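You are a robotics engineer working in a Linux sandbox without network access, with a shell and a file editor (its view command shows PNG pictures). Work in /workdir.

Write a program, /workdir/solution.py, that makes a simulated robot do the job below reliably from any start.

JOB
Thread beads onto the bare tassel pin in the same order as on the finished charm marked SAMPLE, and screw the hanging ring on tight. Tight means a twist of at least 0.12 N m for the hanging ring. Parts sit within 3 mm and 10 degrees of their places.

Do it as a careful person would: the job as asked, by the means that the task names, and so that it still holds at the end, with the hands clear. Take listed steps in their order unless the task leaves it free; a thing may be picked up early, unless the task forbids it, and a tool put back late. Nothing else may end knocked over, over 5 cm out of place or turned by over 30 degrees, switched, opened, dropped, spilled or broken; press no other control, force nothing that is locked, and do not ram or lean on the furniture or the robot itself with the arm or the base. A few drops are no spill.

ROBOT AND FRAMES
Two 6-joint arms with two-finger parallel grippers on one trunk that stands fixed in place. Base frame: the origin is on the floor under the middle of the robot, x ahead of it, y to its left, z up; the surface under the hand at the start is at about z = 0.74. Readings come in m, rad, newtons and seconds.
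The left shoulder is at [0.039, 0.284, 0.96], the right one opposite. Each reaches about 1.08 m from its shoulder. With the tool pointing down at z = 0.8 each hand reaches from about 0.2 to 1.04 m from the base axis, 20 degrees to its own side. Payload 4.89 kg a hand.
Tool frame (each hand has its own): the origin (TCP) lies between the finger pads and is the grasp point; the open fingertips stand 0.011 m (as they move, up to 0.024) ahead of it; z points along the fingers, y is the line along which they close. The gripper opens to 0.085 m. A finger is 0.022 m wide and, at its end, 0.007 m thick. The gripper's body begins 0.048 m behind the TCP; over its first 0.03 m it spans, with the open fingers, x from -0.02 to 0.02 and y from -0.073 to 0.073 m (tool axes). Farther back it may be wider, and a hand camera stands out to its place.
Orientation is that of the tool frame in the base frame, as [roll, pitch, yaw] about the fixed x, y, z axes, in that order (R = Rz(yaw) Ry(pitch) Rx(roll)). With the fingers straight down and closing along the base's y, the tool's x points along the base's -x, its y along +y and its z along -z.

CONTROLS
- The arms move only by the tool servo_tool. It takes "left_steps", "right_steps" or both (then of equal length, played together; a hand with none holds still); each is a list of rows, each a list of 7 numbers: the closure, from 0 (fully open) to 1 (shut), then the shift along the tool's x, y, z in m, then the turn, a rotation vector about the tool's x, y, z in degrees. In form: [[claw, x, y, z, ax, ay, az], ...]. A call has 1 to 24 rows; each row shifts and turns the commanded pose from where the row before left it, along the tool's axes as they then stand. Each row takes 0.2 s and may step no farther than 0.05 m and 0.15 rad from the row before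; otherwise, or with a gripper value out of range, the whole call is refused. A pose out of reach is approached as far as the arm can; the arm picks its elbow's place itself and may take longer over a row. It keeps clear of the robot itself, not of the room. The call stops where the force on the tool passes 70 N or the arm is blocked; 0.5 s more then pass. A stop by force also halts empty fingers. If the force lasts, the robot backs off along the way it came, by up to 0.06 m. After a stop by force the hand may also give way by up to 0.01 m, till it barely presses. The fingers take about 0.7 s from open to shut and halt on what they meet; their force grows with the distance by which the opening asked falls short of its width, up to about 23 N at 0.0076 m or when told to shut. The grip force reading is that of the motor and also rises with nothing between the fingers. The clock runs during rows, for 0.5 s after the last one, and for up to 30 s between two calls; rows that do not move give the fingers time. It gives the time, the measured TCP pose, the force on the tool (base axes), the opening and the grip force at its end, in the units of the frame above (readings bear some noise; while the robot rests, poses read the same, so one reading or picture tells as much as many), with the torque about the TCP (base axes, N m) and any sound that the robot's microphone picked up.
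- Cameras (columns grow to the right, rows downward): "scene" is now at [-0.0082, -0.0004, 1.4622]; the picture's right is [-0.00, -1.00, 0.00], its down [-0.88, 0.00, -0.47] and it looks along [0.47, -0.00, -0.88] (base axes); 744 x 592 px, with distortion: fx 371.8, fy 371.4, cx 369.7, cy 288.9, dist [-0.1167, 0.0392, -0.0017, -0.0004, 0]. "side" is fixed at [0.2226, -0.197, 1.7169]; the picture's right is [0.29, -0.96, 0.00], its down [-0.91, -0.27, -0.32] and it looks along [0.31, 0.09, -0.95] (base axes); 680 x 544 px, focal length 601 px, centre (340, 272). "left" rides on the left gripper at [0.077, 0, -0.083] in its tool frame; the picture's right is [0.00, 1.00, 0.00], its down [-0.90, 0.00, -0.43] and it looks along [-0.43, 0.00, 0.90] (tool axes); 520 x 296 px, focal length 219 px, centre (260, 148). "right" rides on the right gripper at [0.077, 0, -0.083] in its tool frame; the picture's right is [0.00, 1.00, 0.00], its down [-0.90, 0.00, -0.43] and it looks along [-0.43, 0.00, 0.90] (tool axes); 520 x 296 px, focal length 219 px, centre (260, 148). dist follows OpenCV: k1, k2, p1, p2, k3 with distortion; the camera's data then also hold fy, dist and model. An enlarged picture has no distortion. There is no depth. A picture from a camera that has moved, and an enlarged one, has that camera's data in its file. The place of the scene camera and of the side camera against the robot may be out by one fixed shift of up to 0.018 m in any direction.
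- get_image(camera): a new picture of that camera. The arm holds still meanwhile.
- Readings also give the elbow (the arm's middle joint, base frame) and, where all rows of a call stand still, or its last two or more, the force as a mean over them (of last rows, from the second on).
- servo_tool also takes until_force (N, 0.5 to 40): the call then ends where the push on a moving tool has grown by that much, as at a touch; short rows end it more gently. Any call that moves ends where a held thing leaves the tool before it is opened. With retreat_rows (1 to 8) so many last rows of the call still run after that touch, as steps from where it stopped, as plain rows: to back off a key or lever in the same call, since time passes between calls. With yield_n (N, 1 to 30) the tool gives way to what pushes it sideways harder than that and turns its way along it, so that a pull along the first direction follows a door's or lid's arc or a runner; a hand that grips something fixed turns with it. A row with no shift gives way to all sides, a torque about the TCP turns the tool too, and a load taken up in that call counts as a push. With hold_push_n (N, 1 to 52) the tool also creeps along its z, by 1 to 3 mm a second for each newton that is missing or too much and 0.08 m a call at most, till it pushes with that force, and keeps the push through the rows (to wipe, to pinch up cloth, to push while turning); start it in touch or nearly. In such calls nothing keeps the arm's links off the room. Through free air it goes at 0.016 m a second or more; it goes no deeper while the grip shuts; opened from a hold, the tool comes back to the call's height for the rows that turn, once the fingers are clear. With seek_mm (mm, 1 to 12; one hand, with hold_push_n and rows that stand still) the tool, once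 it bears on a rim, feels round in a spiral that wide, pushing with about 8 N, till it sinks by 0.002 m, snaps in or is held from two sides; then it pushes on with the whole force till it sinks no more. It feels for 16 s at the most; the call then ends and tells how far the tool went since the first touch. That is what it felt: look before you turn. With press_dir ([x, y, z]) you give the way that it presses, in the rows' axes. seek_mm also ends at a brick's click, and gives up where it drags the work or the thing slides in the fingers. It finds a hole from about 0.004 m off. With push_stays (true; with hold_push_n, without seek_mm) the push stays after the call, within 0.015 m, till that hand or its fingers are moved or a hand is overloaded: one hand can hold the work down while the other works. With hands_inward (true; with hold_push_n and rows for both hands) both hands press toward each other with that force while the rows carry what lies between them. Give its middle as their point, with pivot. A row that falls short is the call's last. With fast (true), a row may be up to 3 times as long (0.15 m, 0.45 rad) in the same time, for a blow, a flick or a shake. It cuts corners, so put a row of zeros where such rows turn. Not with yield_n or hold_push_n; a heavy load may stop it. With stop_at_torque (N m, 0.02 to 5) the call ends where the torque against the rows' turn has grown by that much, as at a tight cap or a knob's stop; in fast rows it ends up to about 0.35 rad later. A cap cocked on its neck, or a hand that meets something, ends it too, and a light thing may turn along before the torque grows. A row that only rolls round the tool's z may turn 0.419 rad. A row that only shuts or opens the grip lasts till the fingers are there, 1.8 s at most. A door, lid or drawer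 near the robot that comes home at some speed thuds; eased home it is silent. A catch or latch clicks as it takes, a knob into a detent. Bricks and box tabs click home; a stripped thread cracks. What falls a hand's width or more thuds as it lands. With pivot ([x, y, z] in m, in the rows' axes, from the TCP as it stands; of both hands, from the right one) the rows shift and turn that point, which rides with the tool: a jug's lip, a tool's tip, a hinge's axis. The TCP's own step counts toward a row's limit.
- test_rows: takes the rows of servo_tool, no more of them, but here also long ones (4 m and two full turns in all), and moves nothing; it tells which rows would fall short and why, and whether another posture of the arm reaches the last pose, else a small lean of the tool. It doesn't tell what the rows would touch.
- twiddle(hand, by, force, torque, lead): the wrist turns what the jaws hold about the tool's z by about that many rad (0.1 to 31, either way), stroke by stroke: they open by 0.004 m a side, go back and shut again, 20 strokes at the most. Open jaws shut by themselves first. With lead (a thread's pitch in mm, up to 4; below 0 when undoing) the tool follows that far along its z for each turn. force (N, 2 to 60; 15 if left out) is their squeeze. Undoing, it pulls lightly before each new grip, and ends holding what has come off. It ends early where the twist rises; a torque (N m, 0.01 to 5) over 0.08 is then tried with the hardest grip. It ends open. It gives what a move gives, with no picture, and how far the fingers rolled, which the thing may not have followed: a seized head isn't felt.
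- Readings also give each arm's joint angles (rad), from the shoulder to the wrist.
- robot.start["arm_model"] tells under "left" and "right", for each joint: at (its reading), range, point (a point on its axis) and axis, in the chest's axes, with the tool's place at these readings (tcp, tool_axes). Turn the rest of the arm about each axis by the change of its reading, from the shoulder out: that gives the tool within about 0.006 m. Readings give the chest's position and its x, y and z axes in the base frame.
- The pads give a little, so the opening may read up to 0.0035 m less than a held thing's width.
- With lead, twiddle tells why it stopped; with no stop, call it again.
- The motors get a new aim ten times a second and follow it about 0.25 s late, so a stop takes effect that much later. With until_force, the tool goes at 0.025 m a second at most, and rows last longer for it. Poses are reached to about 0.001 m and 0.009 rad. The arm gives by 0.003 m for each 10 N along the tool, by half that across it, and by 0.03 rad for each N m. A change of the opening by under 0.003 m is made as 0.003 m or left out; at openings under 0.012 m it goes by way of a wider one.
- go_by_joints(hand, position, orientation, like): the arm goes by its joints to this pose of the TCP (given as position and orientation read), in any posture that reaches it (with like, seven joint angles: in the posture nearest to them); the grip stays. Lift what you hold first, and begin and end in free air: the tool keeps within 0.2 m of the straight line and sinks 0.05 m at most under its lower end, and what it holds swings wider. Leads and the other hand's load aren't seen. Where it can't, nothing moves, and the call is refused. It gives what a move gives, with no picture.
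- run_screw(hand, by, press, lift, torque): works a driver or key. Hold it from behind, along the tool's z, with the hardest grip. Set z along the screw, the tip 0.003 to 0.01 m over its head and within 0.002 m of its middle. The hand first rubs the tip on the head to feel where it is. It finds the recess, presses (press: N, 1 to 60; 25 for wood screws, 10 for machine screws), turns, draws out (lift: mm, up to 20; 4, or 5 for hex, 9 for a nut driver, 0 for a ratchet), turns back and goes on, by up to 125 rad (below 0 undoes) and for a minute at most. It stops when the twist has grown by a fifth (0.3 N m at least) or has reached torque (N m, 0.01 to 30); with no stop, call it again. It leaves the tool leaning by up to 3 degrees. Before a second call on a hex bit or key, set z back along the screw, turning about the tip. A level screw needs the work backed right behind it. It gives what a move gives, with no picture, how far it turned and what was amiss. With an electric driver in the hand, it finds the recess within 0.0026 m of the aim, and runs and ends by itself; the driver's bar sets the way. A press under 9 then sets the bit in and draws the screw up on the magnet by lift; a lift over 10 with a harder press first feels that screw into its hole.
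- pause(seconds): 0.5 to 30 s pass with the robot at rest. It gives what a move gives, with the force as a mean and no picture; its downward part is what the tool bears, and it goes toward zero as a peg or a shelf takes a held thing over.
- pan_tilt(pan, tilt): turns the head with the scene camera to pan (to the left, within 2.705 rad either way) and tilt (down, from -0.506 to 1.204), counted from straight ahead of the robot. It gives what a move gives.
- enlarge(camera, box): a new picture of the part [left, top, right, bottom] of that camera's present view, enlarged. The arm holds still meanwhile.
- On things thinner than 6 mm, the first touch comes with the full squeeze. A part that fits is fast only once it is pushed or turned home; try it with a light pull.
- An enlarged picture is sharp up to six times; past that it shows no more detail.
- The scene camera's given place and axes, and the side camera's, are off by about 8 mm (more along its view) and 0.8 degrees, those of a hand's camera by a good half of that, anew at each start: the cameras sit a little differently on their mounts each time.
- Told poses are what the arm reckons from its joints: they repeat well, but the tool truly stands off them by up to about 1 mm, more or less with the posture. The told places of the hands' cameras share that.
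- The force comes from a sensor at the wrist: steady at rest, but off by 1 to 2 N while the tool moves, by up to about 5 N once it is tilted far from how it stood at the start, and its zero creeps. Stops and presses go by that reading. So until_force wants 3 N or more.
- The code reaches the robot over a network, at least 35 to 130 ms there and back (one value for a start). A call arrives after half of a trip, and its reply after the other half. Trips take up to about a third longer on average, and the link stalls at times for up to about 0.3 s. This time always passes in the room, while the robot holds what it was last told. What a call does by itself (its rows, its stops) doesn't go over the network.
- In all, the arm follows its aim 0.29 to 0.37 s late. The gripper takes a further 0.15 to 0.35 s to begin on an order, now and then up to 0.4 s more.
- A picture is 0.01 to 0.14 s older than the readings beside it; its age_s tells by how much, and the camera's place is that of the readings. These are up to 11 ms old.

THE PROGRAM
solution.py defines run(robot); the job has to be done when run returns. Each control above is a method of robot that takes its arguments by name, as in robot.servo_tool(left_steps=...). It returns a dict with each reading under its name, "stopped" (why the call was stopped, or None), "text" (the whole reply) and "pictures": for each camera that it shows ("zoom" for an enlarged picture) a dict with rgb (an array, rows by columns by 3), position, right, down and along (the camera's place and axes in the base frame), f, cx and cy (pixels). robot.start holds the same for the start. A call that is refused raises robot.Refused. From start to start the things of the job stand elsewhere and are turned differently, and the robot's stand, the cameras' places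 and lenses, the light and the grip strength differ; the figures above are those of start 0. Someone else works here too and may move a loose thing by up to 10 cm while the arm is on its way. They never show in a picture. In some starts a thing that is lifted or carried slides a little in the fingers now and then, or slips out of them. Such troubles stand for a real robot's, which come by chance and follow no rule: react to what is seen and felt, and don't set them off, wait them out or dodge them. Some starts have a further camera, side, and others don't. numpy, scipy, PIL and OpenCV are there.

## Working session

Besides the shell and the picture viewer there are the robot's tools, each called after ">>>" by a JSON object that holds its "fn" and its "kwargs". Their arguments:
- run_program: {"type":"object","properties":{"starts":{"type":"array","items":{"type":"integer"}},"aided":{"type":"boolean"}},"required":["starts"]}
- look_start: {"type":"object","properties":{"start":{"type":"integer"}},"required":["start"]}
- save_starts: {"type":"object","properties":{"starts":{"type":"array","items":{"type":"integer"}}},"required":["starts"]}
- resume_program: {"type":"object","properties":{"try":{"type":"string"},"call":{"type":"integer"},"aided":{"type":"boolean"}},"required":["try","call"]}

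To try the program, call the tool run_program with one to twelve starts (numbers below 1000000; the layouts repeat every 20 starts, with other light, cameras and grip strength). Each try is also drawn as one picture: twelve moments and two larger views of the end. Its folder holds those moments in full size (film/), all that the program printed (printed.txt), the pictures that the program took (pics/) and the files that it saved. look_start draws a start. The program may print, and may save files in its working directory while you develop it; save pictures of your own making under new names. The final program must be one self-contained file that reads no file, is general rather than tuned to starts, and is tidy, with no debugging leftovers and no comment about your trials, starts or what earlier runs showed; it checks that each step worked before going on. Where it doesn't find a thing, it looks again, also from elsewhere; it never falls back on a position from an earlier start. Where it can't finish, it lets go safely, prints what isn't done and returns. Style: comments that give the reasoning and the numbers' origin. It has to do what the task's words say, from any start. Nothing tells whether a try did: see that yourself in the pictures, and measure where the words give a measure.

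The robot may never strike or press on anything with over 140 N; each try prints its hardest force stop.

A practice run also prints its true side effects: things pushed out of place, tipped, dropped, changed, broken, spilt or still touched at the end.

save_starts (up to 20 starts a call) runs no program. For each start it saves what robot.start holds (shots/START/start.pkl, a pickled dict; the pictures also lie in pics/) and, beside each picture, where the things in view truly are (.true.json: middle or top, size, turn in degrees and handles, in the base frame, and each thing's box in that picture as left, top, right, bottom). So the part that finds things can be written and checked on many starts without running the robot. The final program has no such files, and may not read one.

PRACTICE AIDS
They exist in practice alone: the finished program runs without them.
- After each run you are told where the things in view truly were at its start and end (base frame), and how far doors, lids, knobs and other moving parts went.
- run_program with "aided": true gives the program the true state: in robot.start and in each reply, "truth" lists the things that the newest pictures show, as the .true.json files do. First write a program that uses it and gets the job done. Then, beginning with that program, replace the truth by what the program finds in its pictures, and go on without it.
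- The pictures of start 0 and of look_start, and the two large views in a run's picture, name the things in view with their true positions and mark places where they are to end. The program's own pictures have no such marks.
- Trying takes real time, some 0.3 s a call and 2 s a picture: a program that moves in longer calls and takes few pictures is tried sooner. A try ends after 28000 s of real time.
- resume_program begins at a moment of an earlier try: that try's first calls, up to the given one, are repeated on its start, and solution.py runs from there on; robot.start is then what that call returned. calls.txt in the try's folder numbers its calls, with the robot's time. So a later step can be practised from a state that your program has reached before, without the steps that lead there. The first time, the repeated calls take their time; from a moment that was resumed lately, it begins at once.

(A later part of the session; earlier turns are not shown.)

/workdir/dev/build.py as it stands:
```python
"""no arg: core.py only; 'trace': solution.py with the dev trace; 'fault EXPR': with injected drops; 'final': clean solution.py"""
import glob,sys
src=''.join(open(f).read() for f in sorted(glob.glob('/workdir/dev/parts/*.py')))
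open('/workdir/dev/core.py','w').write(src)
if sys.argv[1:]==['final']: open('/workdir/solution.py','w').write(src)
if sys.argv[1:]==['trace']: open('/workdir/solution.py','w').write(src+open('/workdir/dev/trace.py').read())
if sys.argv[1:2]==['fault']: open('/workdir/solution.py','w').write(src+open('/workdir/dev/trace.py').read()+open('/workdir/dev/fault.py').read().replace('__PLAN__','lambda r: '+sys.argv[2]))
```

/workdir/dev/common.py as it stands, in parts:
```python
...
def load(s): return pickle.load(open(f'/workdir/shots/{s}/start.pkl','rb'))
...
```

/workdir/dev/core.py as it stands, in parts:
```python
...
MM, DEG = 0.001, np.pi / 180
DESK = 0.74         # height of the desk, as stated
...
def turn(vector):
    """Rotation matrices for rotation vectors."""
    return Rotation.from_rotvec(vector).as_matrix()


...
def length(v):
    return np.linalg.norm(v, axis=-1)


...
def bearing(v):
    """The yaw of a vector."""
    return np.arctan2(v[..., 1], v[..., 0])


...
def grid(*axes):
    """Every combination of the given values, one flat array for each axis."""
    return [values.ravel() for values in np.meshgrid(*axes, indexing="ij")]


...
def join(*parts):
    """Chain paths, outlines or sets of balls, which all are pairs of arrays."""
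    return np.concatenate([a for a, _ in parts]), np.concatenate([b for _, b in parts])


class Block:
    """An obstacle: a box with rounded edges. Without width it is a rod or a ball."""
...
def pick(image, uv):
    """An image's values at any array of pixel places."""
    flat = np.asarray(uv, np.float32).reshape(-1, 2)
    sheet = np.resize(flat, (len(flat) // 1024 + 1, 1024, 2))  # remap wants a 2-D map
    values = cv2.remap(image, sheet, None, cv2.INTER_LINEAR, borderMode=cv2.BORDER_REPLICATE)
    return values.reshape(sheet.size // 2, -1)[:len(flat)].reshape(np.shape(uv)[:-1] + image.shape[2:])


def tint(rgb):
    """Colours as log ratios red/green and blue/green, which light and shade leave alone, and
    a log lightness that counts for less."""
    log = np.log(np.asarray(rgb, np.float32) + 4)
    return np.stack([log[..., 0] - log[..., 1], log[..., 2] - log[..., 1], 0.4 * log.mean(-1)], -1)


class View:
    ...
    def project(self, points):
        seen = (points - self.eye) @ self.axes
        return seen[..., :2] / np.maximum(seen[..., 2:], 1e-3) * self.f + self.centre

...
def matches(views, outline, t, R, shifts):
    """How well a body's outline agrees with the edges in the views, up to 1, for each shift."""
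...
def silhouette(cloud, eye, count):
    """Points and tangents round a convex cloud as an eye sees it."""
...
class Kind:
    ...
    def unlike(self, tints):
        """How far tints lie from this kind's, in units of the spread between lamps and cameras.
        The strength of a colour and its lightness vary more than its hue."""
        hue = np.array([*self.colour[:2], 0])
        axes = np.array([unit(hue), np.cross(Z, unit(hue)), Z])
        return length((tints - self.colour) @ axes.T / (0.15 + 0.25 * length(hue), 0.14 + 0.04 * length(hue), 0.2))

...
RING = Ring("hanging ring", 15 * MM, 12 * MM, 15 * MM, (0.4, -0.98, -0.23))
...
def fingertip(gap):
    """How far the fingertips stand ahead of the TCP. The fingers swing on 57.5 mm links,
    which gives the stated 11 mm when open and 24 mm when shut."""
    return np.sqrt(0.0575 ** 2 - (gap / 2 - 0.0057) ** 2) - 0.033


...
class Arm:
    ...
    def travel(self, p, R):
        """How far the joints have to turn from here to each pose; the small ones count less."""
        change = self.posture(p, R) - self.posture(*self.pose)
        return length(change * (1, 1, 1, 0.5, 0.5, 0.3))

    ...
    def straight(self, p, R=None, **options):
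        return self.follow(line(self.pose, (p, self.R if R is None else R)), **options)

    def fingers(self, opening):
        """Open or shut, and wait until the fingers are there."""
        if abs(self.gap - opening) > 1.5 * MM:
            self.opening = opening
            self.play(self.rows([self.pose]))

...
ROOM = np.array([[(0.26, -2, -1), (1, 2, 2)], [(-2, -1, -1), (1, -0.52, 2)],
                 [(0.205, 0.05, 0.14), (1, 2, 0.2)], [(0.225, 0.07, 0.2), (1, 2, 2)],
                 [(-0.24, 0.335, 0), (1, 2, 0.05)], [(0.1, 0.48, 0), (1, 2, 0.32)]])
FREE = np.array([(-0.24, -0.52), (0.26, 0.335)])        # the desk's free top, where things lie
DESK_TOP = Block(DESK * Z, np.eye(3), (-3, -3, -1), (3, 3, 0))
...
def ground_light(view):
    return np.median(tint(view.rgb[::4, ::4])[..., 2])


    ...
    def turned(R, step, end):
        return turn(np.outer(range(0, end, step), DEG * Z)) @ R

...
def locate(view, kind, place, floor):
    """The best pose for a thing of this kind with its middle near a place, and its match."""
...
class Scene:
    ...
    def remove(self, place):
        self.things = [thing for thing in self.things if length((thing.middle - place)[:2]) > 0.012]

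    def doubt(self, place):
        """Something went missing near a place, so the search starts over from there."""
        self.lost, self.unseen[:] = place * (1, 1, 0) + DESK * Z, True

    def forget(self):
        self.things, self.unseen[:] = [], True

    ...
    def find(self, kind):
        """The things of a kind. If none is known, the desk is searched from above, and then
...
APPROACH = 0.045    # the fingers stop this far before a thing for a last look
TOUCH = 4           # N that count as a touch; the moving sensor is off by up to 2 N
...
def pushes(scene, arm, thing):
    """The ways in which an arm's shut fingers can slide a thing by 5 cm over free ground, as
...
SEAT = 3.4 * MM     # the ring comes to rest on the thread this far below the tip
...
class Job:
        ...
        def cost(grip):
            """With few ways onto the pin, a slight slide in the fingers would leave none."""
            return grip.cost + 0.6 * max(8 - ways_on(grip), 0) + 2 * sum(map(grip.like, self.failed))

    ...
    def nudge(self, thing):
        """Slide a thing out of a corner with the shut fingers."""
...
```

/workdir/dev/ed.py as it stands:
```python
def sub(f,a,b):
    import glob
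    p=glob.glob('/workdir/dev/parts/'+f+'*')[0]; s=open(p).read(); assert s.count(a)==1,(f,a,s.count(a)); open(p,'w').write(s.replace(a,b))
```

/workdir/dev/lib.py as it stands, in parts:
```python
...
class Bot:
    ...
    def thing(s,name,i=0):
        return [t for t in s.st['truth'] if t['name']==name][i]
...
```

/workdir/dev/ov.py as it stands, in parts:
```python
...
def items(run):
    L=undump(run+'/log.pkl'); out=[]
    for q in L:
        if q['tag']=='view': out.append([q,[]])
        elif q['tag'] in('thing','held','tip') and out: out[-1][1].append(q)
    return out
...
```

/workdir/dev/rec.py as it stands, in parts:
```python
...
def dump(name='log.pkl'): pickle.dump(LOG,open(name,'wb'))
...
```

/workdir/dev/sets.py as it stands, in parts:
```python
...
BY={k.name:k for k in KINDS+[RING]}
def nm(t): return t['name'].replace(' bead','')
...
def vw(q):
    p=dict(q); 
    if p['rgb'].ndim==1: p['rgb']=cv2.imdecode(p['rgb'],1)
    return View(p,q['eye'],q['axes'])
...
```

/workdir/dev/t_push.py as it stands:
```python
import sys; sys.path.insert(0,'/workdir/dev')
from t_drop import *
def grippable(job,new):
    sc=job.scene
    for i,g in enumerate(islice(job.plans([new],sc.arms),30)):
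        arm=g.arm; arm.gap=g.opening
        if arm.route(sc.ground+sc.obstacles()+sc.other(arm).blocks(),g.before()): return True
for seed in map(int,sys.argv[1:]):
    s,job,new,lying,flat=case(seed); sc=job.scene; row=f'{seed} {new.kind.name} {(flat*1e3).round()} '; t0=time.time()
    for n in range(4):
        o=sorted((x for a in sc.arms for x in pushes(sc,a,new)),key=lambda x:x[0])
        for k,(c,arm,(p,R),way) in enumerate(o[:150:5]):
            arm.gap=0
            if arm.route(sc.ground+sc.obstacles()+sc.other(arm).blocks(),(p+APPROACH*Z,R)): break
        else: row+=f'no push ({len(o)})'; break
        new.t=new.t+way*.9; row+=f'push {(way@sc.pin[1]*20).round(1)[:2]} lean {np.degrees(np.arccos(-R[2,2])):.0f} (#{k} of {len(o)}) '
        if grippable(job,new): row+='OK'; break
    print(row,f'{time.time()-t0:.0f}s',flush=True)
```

```bash
cd /workdir
python - <<'E'
import sys; sys.path.insert(0,'/workdir/dev')
from ed import sub
# stack
sub('45','''        if worth < 0.25:
            break
''','''        if worth < max(0.2, matches([view], partial(rod_outline, 0.002, 0.009), foot, np.eye(3), shifts).max()):
            break
''')
# oblique rests
sub('45','''    """The orientations in which a thing may rest: upright, lying, or leaning on the board's edge."""''',
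'''    """The orientations in which a thing may rest: upright, lying, leaning on the board's edge,
    or, for a round bead, on its shoulder."""''')
sub('45','''    return [np.eye(3)], turned(turn(90 * DEG * Y), 15, 180), turned(turn(20 * DEG * Y), 45, 360)
''','''    tipped = [(90, 15, 180), (20, 45, 360)] + [(58, 20, 360)] * kind.round
    return [[np.eye(3)]] + [turned(turn(tilt * DEG * Y), step, end) for tilt, step, end in tipped]
''')
sub('45','leaning = 0.5 < R[2, 2] < 0.99','leaning = 0.9 < R[2, 2] < 0.99')
sub('25','''    @cached_property
    def cloud(self):''','''    @property
    def round(self):
        return self.height > 0.7 * self.width

    @cached_property
    def cloud(self):''')
# pinches
sub('60','''    of the line of closing, and by how many degrees that may be off."""
    kind, (_, flat, axis) = thing.kind, thing.R.T
    upright, across = abs(axis[2]) > 0.99, bearing(axis) + np.pi / 2
    if kind is RING:    # by the cap with the loop's flat along the pads, or lying by the loop's rim
        return [(thing.t, kind.width, bearing(flat), 15) if upright else (thing.t + kind.RISE * axis, kind.SPAN, across, 5)]
    if upright:
        return [(thing.t, kind.width, 0, 90)]
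    if abs(axis[2]) > 0.5:
        return [(thing.t, kind.width, across, 15)]
    return [(thing.t, kind.width, across, 5), (thing.t, kind.height, bearing(axis), 5)]
''','''    of the line of closing, and by how many degrees that may be off. A second entry is no good
    for the pin, but will do to move the thing."""
    kind, (_, flat, axis) = thing.kind, thing.R.T
    upright, along, across = abs(axis[2]) > 0.99, bearing(axis), bearing(axis) + np.pi / 2
    if kind is RING and upright:    # by the cap, with the loop's flat along the pads
        return [(thing.t, kind.width, bearing(flat), 15)]
    if kind is RING:                # by the loop's rim, or by the cap with the pads clear of the loop
        return [(thing.t + kind.RISE * axis, kind.SPAN, across, 5), (thing.t - 2 * MM * axis, kind.width, across, 5)]
    if abs(axis[2]) > 0.9:
        return [(thing.t, kind.width, across, 90 if upright else 15)]
    if kind.round:
        return [(thing.t, kind.width, across, 5), (thing.t, (kind.width + kind.height) / 2, along, 75)]
    return [(thing.t, kind.width, across, 5), (thing.t, kind.height, along, 5)]
''')
sub('60','''    opening: float      # of the fingers before that
''','''    opening: float      # of the fingers before that
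    hold: float         # how far inside the pads' edges they meet it
''')
sub('60','width, width + spread, cost[i])','width, width + spread, hold[i], cost[i])')
sub('70','''        if abs(held.R[1, 2]) > 0.5:     # the pads cover its hole
            return []
''','''        corners = np.array([(x, 0, fingertip(opening)) for x in (-0.011, 0.011)])
        below = ((held.t - corners) @ held.R[:, 2]).max() - held.kind.height / 2
        if abs(held.R[1, 2]) > 0.18 or self.tip[2] - SEAT - below < self.top:
            return []   # it sits askew between the pads, or they would meet the beads too soon
''')
sub('70','''        if there:
            arm.fingers(0)
''','''        if there:
            if grip.hold < 0.0035:      # every millimetre counts, so the tips go right down to the ground
                arm.straight(arm.p - 0.002 * Z, step=0.001, until_force=TOUCH)
            arm.fingers(0)
''')
sub('70','''        """Put the held thing on free desk before the pin: upright, or else as it was found."""''',
'''        """Put the held thing on free desk before the pin: upright, or else as it was found, but with
        its top to the front, from where a leaning hand can take it."""''')
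sub('70','''                best = np.argmin(np.where(able, arm.travel(p, R), np.inf))
''','''                best = np.argmin(np.where(able, arm.travel(p, R) + 3 * R @ held.R[:, 2] @ scene.pin[1][:, 0], np.inf))
''')
# walls
sub('40','''ROOM = np.array([[(0.26, -2, -1), (1, 2, 2)], [(-2, -1, -1), (1, -0.52, 2)],
''','''ROOM = np.array([[(0.26, -2, 0.045), (1, 2, 2)], [(-2, -1, 0.045), (1, -0.52, 2)],
''')
sub('50','''        self.ground = [DESK_TOP] + self.tabs
        x, y = grid(*(np.arange(low + 0.012, high, 0.01) for low, high in FREE.T))
''','''        # A bead may roll up to a wall, so the fingertips may come as close to its foot as to the desk.
        self.ground = [DESK_TOP] + self.tabs + [Block(*pin, low - Z, high) for low, high in ROOM[:2]]
        x, y = grid(*(np.arange(low + 0.012, high - 0.012, 0.01) for low, high in FREE.T))
''')
sub('50','''        inside = ((flat > FREE[0] + 0.01) & (flat < FREE[1] - 0.012)).all(-1)
''','''        inside = ((flat > FREE[0] + 0.005) & (flat < FREE[1] - 0.005)).all(-1)
''')
E
python dev/build.py; python dev/t_stack.py; cat dev/t_id.py
```

```text
0 of 144
import sys; sys.path.insert(0,'/workdir/dev')
from sets import *
from multiprocessing import Pool
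close,_=pickle.load(open('/tmp/sets.pkl','rb'))
only=sys.argv[1:] 
def one(i):
    q,T=close[i]
    if q['point'][2]>.78 or (only and not(T and nm(T).startswith(tuple(only)))): return None
    floor=DESK+(.006 if (T and T['foot_top_z'][0]>.743) else 0); place=q['point']
    if T and nm(T)=='hanging ring' and abs(place[2]-.75)>1e-4: place=place+.7*(np.array(T['centre'])-place)
    r=identify(vw(q),place,floor)
    if not T: return r and ('FALSE',q['run'],q['n'],r.kind.name,place.round(3))
    if not r: return 'MISS',q['run'],q['n'],nm(T),T['tilt'],((np.array(T['centre'])-place)*1000).round(0)
    if r.kind.name!=nm(T): return 'WRONG',q['run'],q['n'],nm(T),T['tilt'],r.kind.name
    e=(r.t+r.R[:,2]*.0115*(r.kind is RING)-T['centre'])*1000; tilt=np.degrees(np.arccos(abs(r.R[2,2]).clip(0,1))); tt=min(T['tilt'],180-T['tilt'])
    if length(e)>3.5 or abs(tilt-tt)>7: return 'OFF',q['run'],q['n'],nm(T),T['tilt'],round(tilt),e.round(1)
    return 'ok',
with Pool(2) as p: R=[r for r in p.map(one,range(len(close)),8) if r]
for r in R:
    if r[0]!='ok': print(*r)
print(sum(r[0]=='ok' for r in R),'ok')
```

```bash
cd /workdir; python - <<'E'
import sys; sys.path.insert(0,'/workdir/dev')
from ed import sub
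sub('70','''        self.stuck = None       # the kind for which there last was no grip
''','''        self.misses = 0         # how often in a row no grip was found or got
''')
sub('70','''        things = scene.find(kind)
        for _ in range(3):
''','''        if self.misses >= 2:
            self.misses = 0
            self.nudge(scene.find(kind)[0])
        things = scene.find(kind)
        for _ in range(3):
''')
sub('70','''                if self.stuck is kind:      # a fresh look has not helped
                    self.nudge(things[0])
                self.stuck = kind
                scene.doubt(things[0].t)
                scene.forget()
''','''                self.misses += 1
                scene.forget(things[0].t)
''')
sub('70','''        """Slide a thing out of a corner with the shut fingers."""
        options = [push for arm in self.scene.arms for push in pushes(self.scene, arm, thing)]
''','''        """Slide a thing that is hard to grip to a freer place, with the shut fingers."""
        options = [push for arm in self.scene.arms for push in pushes(self.scene, arm, thing)]
''')
sub('70','''                return arm.straight(arm.p + APPROACH * Z, step=0.01)

    def pick_up''','''                arm.straight(arm.p + APPROACH * Z, step=0.01)
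                return self.scene.forget(thing.t + shift)

    def pick_up''')
sub('70','''            self.failed.append(grip)
            arm.held = None
''','''            self.failed.append(grip)
            self.misses += 1
            arm.held = None
''')
sub('70','''        self.scene.things.remove(grip.thing)
''','''        self.misses = 0
        self.scene.things.remove(grip.thing)
''')
sub('50','''    def forget(self):
        self.things, self.unseen[:] = [], True
''','''    def forget(self, place):
        """Look at everything afresh, starting near a place."""
        self.things = []
        self.doubt(place)
''')
sub('50','''                    self.forget()
                    self.scan''','''                    self.forget(self.pin[0])
                    self.scan''')
sub('50','''                return found
            self.forget()
''','''                return found
            self.forget(self.lost)
''')
sub('50','''        self.pin, self.sample = pin, sample
''','''        self.pin, self.sample, self.lost = pin, sample, pin[0]
''')
sub('50','''        gain = (length(some[:, None] - cells) < 0.14).sum(1) * 1.0
        if self.lost is not None:
            gain /= 1 + (length(some - self.lost) / 0.15) ** 2
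''','''        gain = (length(some[:, None] - cells) < 0.14).sum(1) / (1 + (length(some - self.lost) / 0.15) ** 2)
''')
sub('50','''        self.lost = None            # where one of them last went missing
''','''        self.lost = None            # where one of them last went missing; at first, the pin
''')
E
python dev/build.py; python dev/sets.py '019*' '02[0-2]*'; time python dev/t_id.py
```

```text
1142 934 508
FALSE 020_start105 37 hanging ring [ 0.552 -0.228  0.75 ]
FALSE 020_start111 36 hanging ring [ 0.558 -0.244  0.75 ]
MISS 020_start116 72 red barrel 0 [  1. -14.  -1.]
OFF 020_start119 33 red barrel 0 0 [ 3.3 -1.4  0. ]
FALSE 021_start121 274 hanging ring [ 0.708 -0.212  0.75 ]
FALSE 021_start125 37 hanging ring [ 0.552 -0.226  0.75 ]
OFF 021_start125 38 black disc 0 12 [-0.7  2.5 -2.3]
FALSE 021_start125 134 hanging ring [ 0.554 -0.23   0.75 ]
WRONG 021_start129 129 black disc 0 white disc
WRONG 022_start129 128 black disc 0 white disc
WRONG 022_start136 134 black disc 0 white disc
WRONG 022_start136 227 black disc 0 white disc
OFF 022_start142 257 rose quartz 51 89 [0.1 2.3 1. ]
OFF 022_start142 315 rose quartz 51 58 [-0.5 -0.4  1. ]
OFF 022_start142 319 rose quartz 51 59 [-0.2 -0.1  1. ]
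OFF 022_start142 327 rose quartz 51 86 [-0.4 -0.7  1.1]
OFF 022_start142 331 rose quartz 51 60 [0.8 0.3 1. ]
OFF 022_start142 335 rose quartz 51 59 [-0.3 -1.   1. ]
720 ok
real	3m17.100s
user	6m26.602s
sys	0m3.498s
```

```bash
cd /workdir; cat > /tmp/tint.py <<'E'
import sys,os; sys.path.insert(0,'/workdir/dev')
from sets import *
from multiprocessing import Pool
close,_=pickle.load(open('/tmp/sets.pkl','rb'))
RAD=np.arange(0.3,0.99,0.02)
def one(i):
    q,T=close[i]
    if not T: return None
    floor=T['foot_top_z'][0] if q['point'][2]>.78 else DESK+(.006 if T['foot_top_z'][0]>.743 else 0); v=vw(q)
    th,sc=locate(v,BY[nm(T)],q['point'],floor)
    if sc<.5 or length(th.middle-T['centre'])>.005: return None
    rim=silhouette(th.kind.cloud,(v.eye-th.t)@th.R,32)[0]@th.R.T
    return nm(T),tint(pick(v.rgb,v.project(th.t+np.multiply.outer(RAD,rim))))-ground_light(v)*Z,q['run'],q['n']
if not os.path.exists('/tmp/tints.pkl'):
    with Pool(2) as p: pickle.dump([r for r in p.map(one,range(len(close)),8) if r],open('/tmp/tints.pkl','wb'))
D=pickle.load(open('/tmp/tints.pkl','rb'))
for lo,hi,a,b in [(.4,.96,.05,.35),(.4,.97,.05,.2),(.5,.97,.05,.3),(.6,.97,.05,.35),(.6,.97,.05,.25),(.7,.97,.05,.35),(.7,.97,.1,.4)]:
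    out={}
    for name,px,run,n in D:
        p=px[(RAD>=lo-1e-6)&(RAD<=hi)].reshape(-1,3); p=p[np.argsort(p[:,2])[int(len(p)*a):int(len(p)*b)]]
        out.setdefault(name,[]).append(np.median(p,0))
    print(lo,hi,a,b,'black L',np.percentile(np.array(out['black disc'])[:,2],[0,50,95,100]).round(2),'white L',np.percentile(np.array(out['white disc'])[:,2],[0,5,50,100]).round(2))
    print('    ',' '.join(f"{k[:3]} {np.median(BY[k].unlike(np.array(v))):.2f}/{BY[k].unlike(np.array(v)).max():.2f}" for k,v in out.items()))
    if lo==.6 and b==.35: print({k[:3]:np.median(v,0).round(2).tolist() for k,v in out.items()})
E
python /tmp/tint.py
```

```text
0.4 0.96 0.05 0.35 black L [-0.44 -0.19  0.01  0.19] white L [0.06 0.1  0.29 0.4 ]
     pur 0.28/0.69 lon 0.59/1.87 gre 0.63/1.87 whi 0.53/1.20 blu 0.33/0.79 gol 0.71/1.80 red 0.64/1.75 han 0.50/1.80 ros 0.50/1.32 bla 0.71/2.39
0.4 0.97 0.05 0.2 black L [-0.53 -0.3  -0.21 -0.13] white L [-0.05  0.03  0.22  0.39]
     pur 0.32/0.63 lon 0.63/2.08 gre 0.79/2.49 whi 0.48/1.73 blu 0.33/0.65 gol 0.79/1.96 red 0.86/1.98 han 0.58/2.11 ros 0.62/1.79 bla 0.65/2.47
0.5 0.97 0.05 0.3 black L [-0.5  -0.27 -0.16 -0.09] white L [-0.02  0.05  0.24  0.4 ]
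     pur 0.27/0.64 lon 0.64/1.98 gre 0.68/2.10 whi 0.51/1.53 blu 0.30/0.79 gol 0.69/1.86 red 0.70/1.92 han 0.52/1.82 ros 0.55/1.62 bla 0.56/2.19
0.6 0.97 0.05 0.35 black L [-0.52 -0.29 -0.19 -0.1 ] white L [-0.04  0.03  0.23  0.4 ]
     pur 0.29/0.62 lon 0.63/1.97 gre 0.72/2.26 whi 0.53/1.66 blu 0.29/0.66 gol 0.72/1.91 red 0.74/1.98 han 0.53/1.75 ros 0.58/1.71 bla 0.61/2.41
{'pur': [0.4, 0.51, -0.17], 'lon': [0.66, -1.16, -0.16], 'gre': [-0.48, -0.45, -0.15], 'whi': [0.05, -0.12, 0.23], 'blu': [-0.19, 0.48, -0.23], 'gol': [0.43, -1.01, -0.21], 'red': [1.09, -0.44, -0.28], 'han': [0.46, -1.05, -0.22], 'ros': [0.38, -0.11, 0.02], 'bla': [0.12, -0.12, -0.29]}
0.6 0.97 0.05 0.25 black L [-0.55 -0.33 -0.2  -0.14] white L [-0.1  -0.01  0.19  0.4 ]
     pur 0.34/0.64 lon 0.70/2.16 gre 0.84/2.48 whi 0.53/1.93 blu 0.36/0.71 gol 0.82/2.07 red 0.88/2.15 han 0.57/1.97 ros 0.66/2.09 bla 0.80/2.74
0.7 0.97 0.05 0.35 black L [-0.55 -0.34 -0.19 -0.14] white L [-0.1  -0.01  0.19  0.4 ]
     pur 0.35/0.65 lon 0.68/1.83 gre 0.88/2.50 whi 0.56/1.94 blu 0.39/0.86 gol 0.81/2.03 red 1.00/2.19 han 0.54/1.78 ros 0.65/2.12 bla 0.81/2.80
0.7 0.97 0.1 0.4 black L [-0.53 -0.31 -0.19 -0.1 ] white L [-0.05  0.04  0.21  0.41]
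     pur 0.30/0.63 lon 0.62/1.76 gre 0.75/2.22 whi 0.52/1.74 blu 0.32/0.86 gol 0.73/1.88 red 0.90/2.03 han 0.55/1.58 ros 0.60/1.84 bla 0.67/2.59
```

```bash
cd /workdir && ls dev dev/parts && wc -l dev/parts/* && cat dev/build.py dev/ed.py
```

```text
dev:
__pycache__
build.py
common.py
core.py
data.py
ed.py
exp_ring.py
fault.py
lib.py
ov.py
parts
parts_016
parts_020
rec.py
scenes0.png
scenes1.png
scenes2.png
scenes3.png
scenes4.png
see.py
sets.py
sh.py
show.py
solution_016.py
t1.py
t2.py
t3.py
t_cal.py
t_col.py
t_drop.py
t_held.py
t_id.py
t_pad.py
t_plan.py
t_prof.py
t_push.py
t_read.py
t_ring.py
t_spot.py
t_st.py
t_stack.py
t_stand.py
t_stand2.py
t_th.py
t_tint.py
t_tint2.py
t_tip.py
t_why.py
trace.py
v.png
v2.png
vis0.py

dev/parts:
00_head.py
10_geometry.py
20_pictures.py
25_parts.py
30_arm.py
40_desk.py
45_find.py
50_scene.py
60_grips.py
70_job.py
   25 dev/parts/00_head.py
   91 dev/parts/10_geometry.py
  183 dev/parts/20_pictures.py
  109 dev/parts/25_parts.py
  286 dev/parts/30_arm.py
   30 dev/parts/40_desk.py
  244 dev/parts/45_find.py
  219 dev/parts/50_scene.py
  129 dev/parts/60_grips.py
  450 dev/parts/70_job.py
 1766 total
"""no arg: core.py only; 'trace': solution.py with the dev trace; 'fault EXPR': with injected drops; 'final': clean solution.py"""
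import glob,sys
src=''.join(open(f).read() for f in sorted(glob.glob('/workdir/dev/parts/*.py')))
open('/workdir/dev/core.py','w').write(src)
if sys.argv[1:]==['final']: open('/workdir/solution.py','w').write(src)
if sys.argv[1:]==['trace']: open('/workdir/solution.py','w').write(src+open('/workdir/dev/trace.py').read())
if sys.argv[1:2]==['fault']: open('/workdir/solution.py','w').write(src+open('/workdir/dev/trace.py').read()+open('/workdir/dev/fault.py').read().replace('__PLAN__','lambda r: '+sys.argv[2]))
def sub(f,a,b):
    import glob
    p=glob.glob('/workdir/dev/parts/'+f+'*')[0]; s=open(p).read(); assert s.count(a)==1,(f,a,s.count(a)); open(p,'w').write(s.replace(a,b))
```

```bash
cd /workdir && cat dev/parts/00_head.py dev/parts/10_geometry.py dev/parts/20_pictures.py dev/parts/25_parts.py
```

```text
"""Thread the beads onto the tassel pin in the sample's order and screw the hanging ring on."""
import copy
from collections import Counter
from dataclasses import dataclass
from functools import cached_property, partial
from itertools import islice

import cv2
import numpy as np
from scipy.spatial.transform import Rotation, Slerp

X, Y, Z = np.eye(3)
MM, DEG = 0.001, np.pi / 180

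DESK = 0.74         # height of the desk, as stated
OPEN = 0.0852       # the gap that the fully open fingers read
MARGIN = 0.025      # room kept on free moves: model errors of 5 mm plus cut corners


class Trouble(Exception):
    """A step did not work."""


class Hopeless(Trouble):
    """Trying again would not help."""


# ---------------------------------------------------------------- geometry

def turn(vector):
    """Rotation matrices for rotation vectors."""
    return Rotation.from_rotvec(vector).as_matrix()


def angle(R):
    """How far rotation matrices turn."""
    return np.arccos(np.clip((np.trace(R, axis1=-2, axis2=-1) - 1) / 2, -1, 1))


def length(v):
    return np.linalg.norm(v, axis=-1)


def unit(v):
    return v / np.maximum(length(v), 1e-12)[..., None]


def dot(a, b):
    return (a * b).sum(-1)


def heading(yaw):
    """Level unit vectors."""
    return np.stack([np.cos(yaw), np.sin(yaw), np.zeros_like(yaw)], -1)


def bearing(v):
    """The yaw of a vector."""
    return np.arctan2(v[..., 1], v[..., 0])


def swing(a, b):
    """The least rotation that takes the direction a to b."""
    return turn(unit(np.cross(a, b)) * np.arccos(np.clip(dot(a, b), -1, 1))[..., None])


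def grid(*axes):
    """Every combination of the given values, one flat array for each axis."""
    return [values.ravel() for values in np.meshgrid(*axes, indexing="ij")]


def line(start, goal):
    """Poses along a straight move, close enough together to check for collisions."""
    (p, R), (q, S) = start, goal
    spin = Rotation.from_matrix(R.T @ S).as_rotvec()
    share = np.linspace(0, 1, 2 + int(max(length(q - p) / 0.008, length(spin) / 0.04)))[:, None]
    return p + share * (q - p), R @ turn(share * spin)


def join(*parts):
    """Chain paths, outlines or sets of balls, which all are pairs of arrays."""
    return np.concatenate([a for a, _ in parts]), np.concatenate([b for _, b in parts])


class Block:
    """An obstacle: a box with rounded edges. Without width it is a rod or a ball."""

    def __init__(self, origin, axes, low, high, radius=0.0):
        low, high = np.asarray(low, float), np.asarray(high, float)
        self.centre, self.axes = origin + axes @ (low + high) / 2, axes
        self.half, self.radius = (high - low) / 2, radius

    @classmethod
    def rod(cls, a, b, radius):
        along = unit(b - a)
        return cls(a, swing(Z, along), (0, 0, 0), (0, 0, length(b - a)), radius)

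    def distance(self, points):
        outside = np.maximum(np.abs((points - self.centre) @ self.axes) - self.half, 0)
        return np.sqrt(np.einsum("...i,...i", outside, outside)) - self.radius


def nearest(blocks, points):
    """The distance of each point from the nearest block."""
    least = np.full(points.shape[:-1], np.inf)
    for block in blocks:
        least = np.minimum(least, block.distance(points))
    return least


def in_sight(blocks, eyes, points):
    """Whether no block stands between an eye and a point; either may be many."""
    reach = np.arange(0.012, 0.42, 0.008)[:, None]  # nothing on the desk is higher than 0.27 m
    span = (eyes - points)[..., None, :]
    probes = points[..., None, :] + unit(span) * np.minimum(reach, length(span)[..., None])
    return nearest(blocks, probes).min(-1) > 0.004


# ---------------------------------------------------------------- pictures

def pick(image, uv):
    """An image's values at any array of pixel places."""
    flat = np.asarray(uv, np.float32).reshape(-1, 2)
    sheet = np.resize(flat, (len(flat) // 1024 + 1, 1024, 2))  # remap wants a 2-D map
    values = cv2.remap(image, sheet, None, cv2.INTER_LINEAR, borderMode=cv2.BORDER_REPLICATE)
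    return values.reshape(sheet.size // 2, -1)[:len(flat)].reshape(np.shape(uv)[:-1] + image.shape[2:])


def tint(rgb):
    """Colours as log ratios red/green and blue/green, which light and shade leave alone, and
    a log lightness that counts for less."""
    log = np.log(np.asarray(rgb, np.float32) + 4)
    return np.stack([log[..., 0] - log[..., 1], log[..., 2] - log[..., 1], 0.4 * log.mean(-1)], -1)


class View:
    """A picture with the pinhole camera that took it: its eye, and axes right, down, along."""

    def __init__(self, picture, eye, axes):
        self.rgb, self.f = picture["rgb"], picture["f"]
        self.centre = np.array([picture["cx"], picture["cy"]]) - 0.5
        self.eye, self.axes = eye, axes

    def within(self, p, R):
        """The same view, told in the frame of a pose."""
        view = copy.copy(self)
        view.eye, view.axes = (self.eye - p) @ R, R.T @ self.axes
        return view

    def project(self, points):
        seen = (points - self.eye) @ self.axes
        return seen[..., :2] / np.maximum(seen[..., 2:], 1e-3) * self.f + self.centre

    def ray(self, uv):
        xy = (uv - self.centre) / self.f
        return np.concatenate([xy, np.ones_like(xy[..., :1])], -1) @ self.axes.T

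    def at_height(self, uv, z):
        """Where pixels' rays meet a level plane."""
        ray = self.ray(uv)
        return self.eye + ray * (z - self.eye[2]) / ray[..., 2:]

    def inside(self, uv, border=2):
        return ((uv > border) & (uv < np.array(self.rgb.shape[1::-1]) - 1 - border)).all(-1)

    @cached_property
    def edges(self):
        """The colour gradient's tensor (xx - yy, 2 xy, xx + yy), scaled so that 1 stands well
        above the picture's grain. The root evens out light and dark parts."""
        image = cv2.GaussianBlur(np.sqrt(self.rgb.astype(np.float32) + 8), (0, 0), 1.0)
        gx, gy = cv2.Sobel(image, cv2.CV_32F, 1, 0), cv2.Sobel(image, cv2.CV_32F, 0, 1)
        xx, xy, yy = dot(gx, gx), dot(gx, gy), dot(gy, gy)
        return np.dstack([xx - yy, 2 * xy, xx + yy]) / (6 * np.median(xx + yy) + 1e-6)

    def across(self, uv, normal):
        """The strength of edges that lie across a normal, and that of all edges there."""
        edge, (nu, nv) = pick(self.edges, uv), np.moveaxis(normal, -1, 0)
        return edge[..., 0] * (nu * nu - nv * nv) + edge[..., 1] * 2 * nu * nv, edge[..., 2]

    def agreement(self, uv, normal):
        """1 on a clear edge that runs as expected, 0 on none, -1 on one that crosses it."""
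        strength, total = self.across(uv, normal)
        return strength / (total + 1)

    def trace(self, outline, t, R):
        """The points of a body's outline that are in the picture, their pixels and normals.
        An outline gives points and tangents in the body's frame for an eye in that frame."""
        points, tangents = outline((self.eye - t) @ R)
        points = t + points @ R.T
        uv = self.project(points)
        run = unit(self.project(points + 1e-4 * tangents @ R.T) - uv)
        keep = self.inside(uv)
        return points[keep], uv[keep], run[keep, ::-1] * (-1, 1)


def matches(views, outline, t, R, shifts):
    """How well a body's outline agrees with the edges in the views, up to 1, for each shift."""
    scores = []
    for view in views:
        points, _, normal = view.trace(outline, t, R)
        scores.append(view.agreement(view.project(points + shifts[:, None]), normal))
    scores = np.concatenate(scores, 1)
    return scores.sum(1) / max(scores.shape[1], 20)


def match(views, outline, t, R):
    return matches(views, outline, t, R, np.zeros((1, 3)))[0]


def search(views, outline, t, R, shifts):
    """The place that matches best among many near t."""
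    return t + shifts[matches(views, outline, t, R, shifts).argmax()]


def lattice(step, *spans):
    """Shifts on a grid, out to the given vectors and their opposites."""
    counts = [np.linspace(-1, 1, 2 * int(np.ceil(length(span) / step)) + 1) for span in spans]
    return np.stack(grid(*counts), -1) @ np.array(spans)


def fit(views, outline, t0, R0, slack, reaches=(6, 4, 3, 2, 1.5, 1.5)):
    """Draw a body's outline onto the edges of the views, and give its pose and its match.

    Each outline point looks along its normal for an edge, within ever fewer pixels, and a
    robust least-squares step moves the body. slack says how far it may plausibly be off:
    three shifts and three turns, along and about the axes of the views' frame."""
    change, prior = np.zeros(6), 1 / np.square(slack)
    for reach in reaches:
        t, R = t0 + change[:3], turn(change[3:]) @ R0
        slopes, misses, weights = [], [], []
        for view in views:
            points, uv, normal = view.trace(outline, t, R)
            if len(uv) == 0:
                continue
            offset = np.arange(-reach - 0.5, reach + 0.51, 0.5)
            strength, _ = view.across(uv[:, None] + offset[:, None] * normal[:, None], normal[:, None])
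            strength = np.log1p(np.maximum(strength, 0))
            left, middle, right = strength[:, :-2], strength[:, 1:-1], strength[:, 2:]
            worth = (((middle >= left) & (middle > right)) * np.minimum(middle, 2.5)
                     * np.exp(-0.5 * (offset[1:-1] / reach) ** 2))
            best = np.arange(len(uv)), worth.argmax(1)
            bend = np.minimum(left[best] - 2 * middle[best] + right[best], -1e-6)
            misses.append(offset[1:-1][best[1]] + np.clip((left - right)[best] / bend / 4, -0.25, 0.25))
            weights.append(np.minimum(worth[best], 1))
            seen = (points - view.eye) @ view.axes
            slope = np.c_[normal, -dot(normal, seen[:, :2]) / seen[:, 2]] @ view.axes.T * view.f / seen[:, 2:]
            slopes.append(np.c_[slope, np.cross(points - t, slope)])
        if not slopes:
            break
        slope, miss, weight = map(np.concatenate, (slopes, misses, weights))
        step = np.zeros(6)
        for _ in range(4):
            # The 4 allows for neighbouring points erring together.
            heavy = slope.T * weight / (1 + (3 * (miss - slope @ step) / reach) ** 2) / 4
            step = np.linalg.solve(heavy @ slope + np.diag(prior), heavy @ miss - prior * change)
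        change += step
    t, R = t0 + change[:3], turn(change[3:]) @ R0
    return t, R, match(views, outline, t, R)


def segments(pairs, step):
    """Points and tangents along straight edges."""
    parts = []
    for a, b in np.asarray(pairs, float):
        count = max(2, int(length(b - a) / step))
        parts.append((a + np.outer((np.arange(count) + 0.5) / count, b - a), np.tile(unit(b - a), (count, 1))))
    return join(*parts)


def circle(radius, height, count):
    around = np.arange(count) * 2 * np.pi / count
    return radius * heading(around) + height * Z, heading(around + np.pi / 2)


def box_edges(low, high, eye):
    """The edges of a box that can be seen from an eye."""
    ends, pairs = np.array([low, high], float), []
    for k, a, b in zip(*grid(range(3), (0, 1), (0, 1))):
        i, j = (k + 1) % 3, (k + 2) % 3
        if (eye[i] - ends[a, i]) * (2 * a - 1) > 0 or (eye[j] - ends[b, j]) * (2 * b - 1) > 0:
            edge = ends.copy()
            edge[:, i], edge[:, j] = ends[a, i], ends[b, j]
            pairs.append(edge)
    return pairs


def silhouette(cloud, eye, count):
    """Points and tangents round a convex cloud as an eye sees it."""
    look = unit(cloud.mean(0) - eye)
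    frame = swing(Z, look)
    seen = (cloud - eye) @ frame
    flat = seen[:, :2] / seen[:, 2:]
    hull = cv2.convexHull((flat * 1e3).astype(np.float32), returnPoints=False).ravel()
    hull = np.r_[hull, hull[0]]
    way = np.r_[0, np.cumsum(length(np.diff(flat[hull], axis=0)))]
    marks = (np.arange(count) + 0.5) * way[-1] / count
    k = np.searchsorted(way, marks) - 1
    run = cloud[hull[k + 1]] - cloud[hull[k]]
    return cloud[hull[k]] + run * ((marks - way[k]) / np.diff(way)[k])[:, None], unit(run)


# ---------------------------------------------------------------- beads and ring

@dataclass(frozen=True)
class Kind:
    """A kind of bead: a barrel about z with two flat faces, its middle at the origin."""
    name: str
    width: float
    height: float
    face: float     # width of the flat faces
    colour: tuple   # its tint, with the lightness counted from that of the ground

    @property
    def round(self):
        return self.height > 0.7 * self.width

    @cached_property
    def cloud(self):
        """Points on the surface; its profile is a circular arc."""
        bulge, half = (self.width - self.face) / 2 + 1e-6, self.height / 2
        arc = (half ** 2 + bulge ** 2) / (2 * bulge)
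        return np.vstack([circle(self.width / 2 - arc + np.sqrt(arc ** 2 - z ** 2), z, 40)[0]
                          for z in np.linspace(-half, half, 9)])

    def unlike(self, tints):
        """How far tints lie from this kind's, in units of the spread between lamps and cameras.
        The strength of a colour and its lightness vary more than its hue."""
        hue = np.array([*self.colour[:2], 0])
        axes = np.array([unit(hue), np.cross(Z, unit(hue)), Z])
        return length((tints - self.colour) @ axes.T / (0.15 + 0.25 * length(hue), 0.14 + 0.04 * length(hue), 0.2))

    def outline(self, eye):
        """The silhouette and, on a face that looks toward the eye, its rim and the hole's."""
        parts = [silhouette(self.cloud, eye, 48)]
        if abs(eye[2]) - self.height / 2 > 0.2 * length(eye):
            z = np.sign(eye[2]) * self.height / 2
            parts += [circle(self.face / 2, z, 20), circle(MOUTH / 2, z, 14)]
        return join(*parts)


class Ring(Kind):
    """The hanging ring: a cap, which is its barrel, under a loop in the x-z plane."""
    LOOP, WIRE, RISE = 8.6 * MM, 1.9 * MM, 17.7 * MM    # the loop's radii; its middle over the cap's
    SPAN = 2 * (LOOP + WIRE)

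    @cached_property
    def wire(self):
        """Points along the middle of the wire, and its tangents."""
        points, tangents = (part[:, [0, 2, 1]] for part in circle(self.LOOP, 0, 32))
        return points + self.RISE * Z, tangents

    @cached_property
    def loop(self):
        """Points on the loop's outer side."""
        rims = [circle(self.LOOP + self.WIRE * np.cos(a), self.WIRE * np.sin(a), 48)[0] for a in np.linspace(-1.6, 1.6, 9)]
        return np.vstack(rims)[:, [0, 2, 1]] + self.RISE * Z

    def outline(self, eye):
        """The cap's silhouette and nearer rim and the loop's outer and inner edge, less what is hidden."""
        middle, tangents = self.wire
        edge = self.WIRE * unit(np.cross(tangents, eye - middle))
        inward = dot(edge, self.RISE * Z - middle) / (self.WIRE * self.LOOP)
        inner = np.abs(inward) > 0.25   # seen edge-on, the loop shows no opening
        points, tangents = join(silhouette(self.cloud, eye, 32), silhouette(self.loop, eye, 48),
                                circle(self.width / 2, np.sign(eye[2]) * self.height / 2, 20),
                                ((middle + edge * np.sign(inward)[:, None])[inner], tangents[inner]))
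        balls, radii = join((middle, np.full(len(middle), self.WIRE)), ([np.zeros(3)], [self.width / 2]))
        sight, toward = unit(eye - points)[:, None], balls - points[:, None]
        hidden = ((dot(toward, sight) > radii) & (length(np.cross(toward, sight)) < 0.85 * radii)).any(1)
        return points[~hidden], tangents[~hidden]


MOUTH = 6.6 * MM    # a bead's hole is 4 mm wide and opens out to this
# Sizes in mm and tints, as measured in close pictures.
KINDS = [Kind(name, width * MM, height * MM, face * MM, colour) for name, width, height, face, colour in [
    ("gold spacer", 19, 9, 16.7, (0.33, -0.88, -0.16)),
    ("red barrel", 21, 18, 16.2, (1.12, -0.33, -0.26)),
    ("long amber", 27, 30, 18.2, (0.64, -1.15, -0.1)),
    ("black disc", 23, 9, 20.3, (0.08, -0.08, -0.28)),
    ("rose quartz", 24, 20, 13.6, (0.37, -0.08, 0.1)),
    ("white disc", 23, 9, 20.3, (0.04, -0.1, 0.23)),
    ("green jade", 19, 14, 14.1, (-0.55, -0.38, -0.14)),
    ("blue barrel", 21, 18, 16.2, (-0.19, 0.52, -0.21)),
    ("purple amethyst", 24, 20, 13.6, (0.41, 0.53, -0.15))]]
RING = Ring("hanging ring", 15 * MM, 12 * MM, 15 * MM, (0.4, -0.98, -0.23))


@dataclass(eq=False)
class Thing:
    """A bead or the ring, with its pose."""
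    kind: Kind
    t: np.ndarray
    R: np.ndarray

    def balls(self):
        kind = self.kind
        if kind is RING:
            points, radii = np.outer((0, kind.RISE), Z), np.array([kind.width, kind.SPAN]) / 2
        else:
            points, radii = np.outer((-1, 1), Z) * max(kind.height - kind.face, 0) / 2, np.full(2, kind.width / 2)
        return self.t + points @ self.R.T, radii

    @property
    def middle(self):
        return self.balls()[0].mean(0)

    def blocks(self):
        return [Block.rod(point, point, radius) for point, radius in zip(*self.balls())]
```

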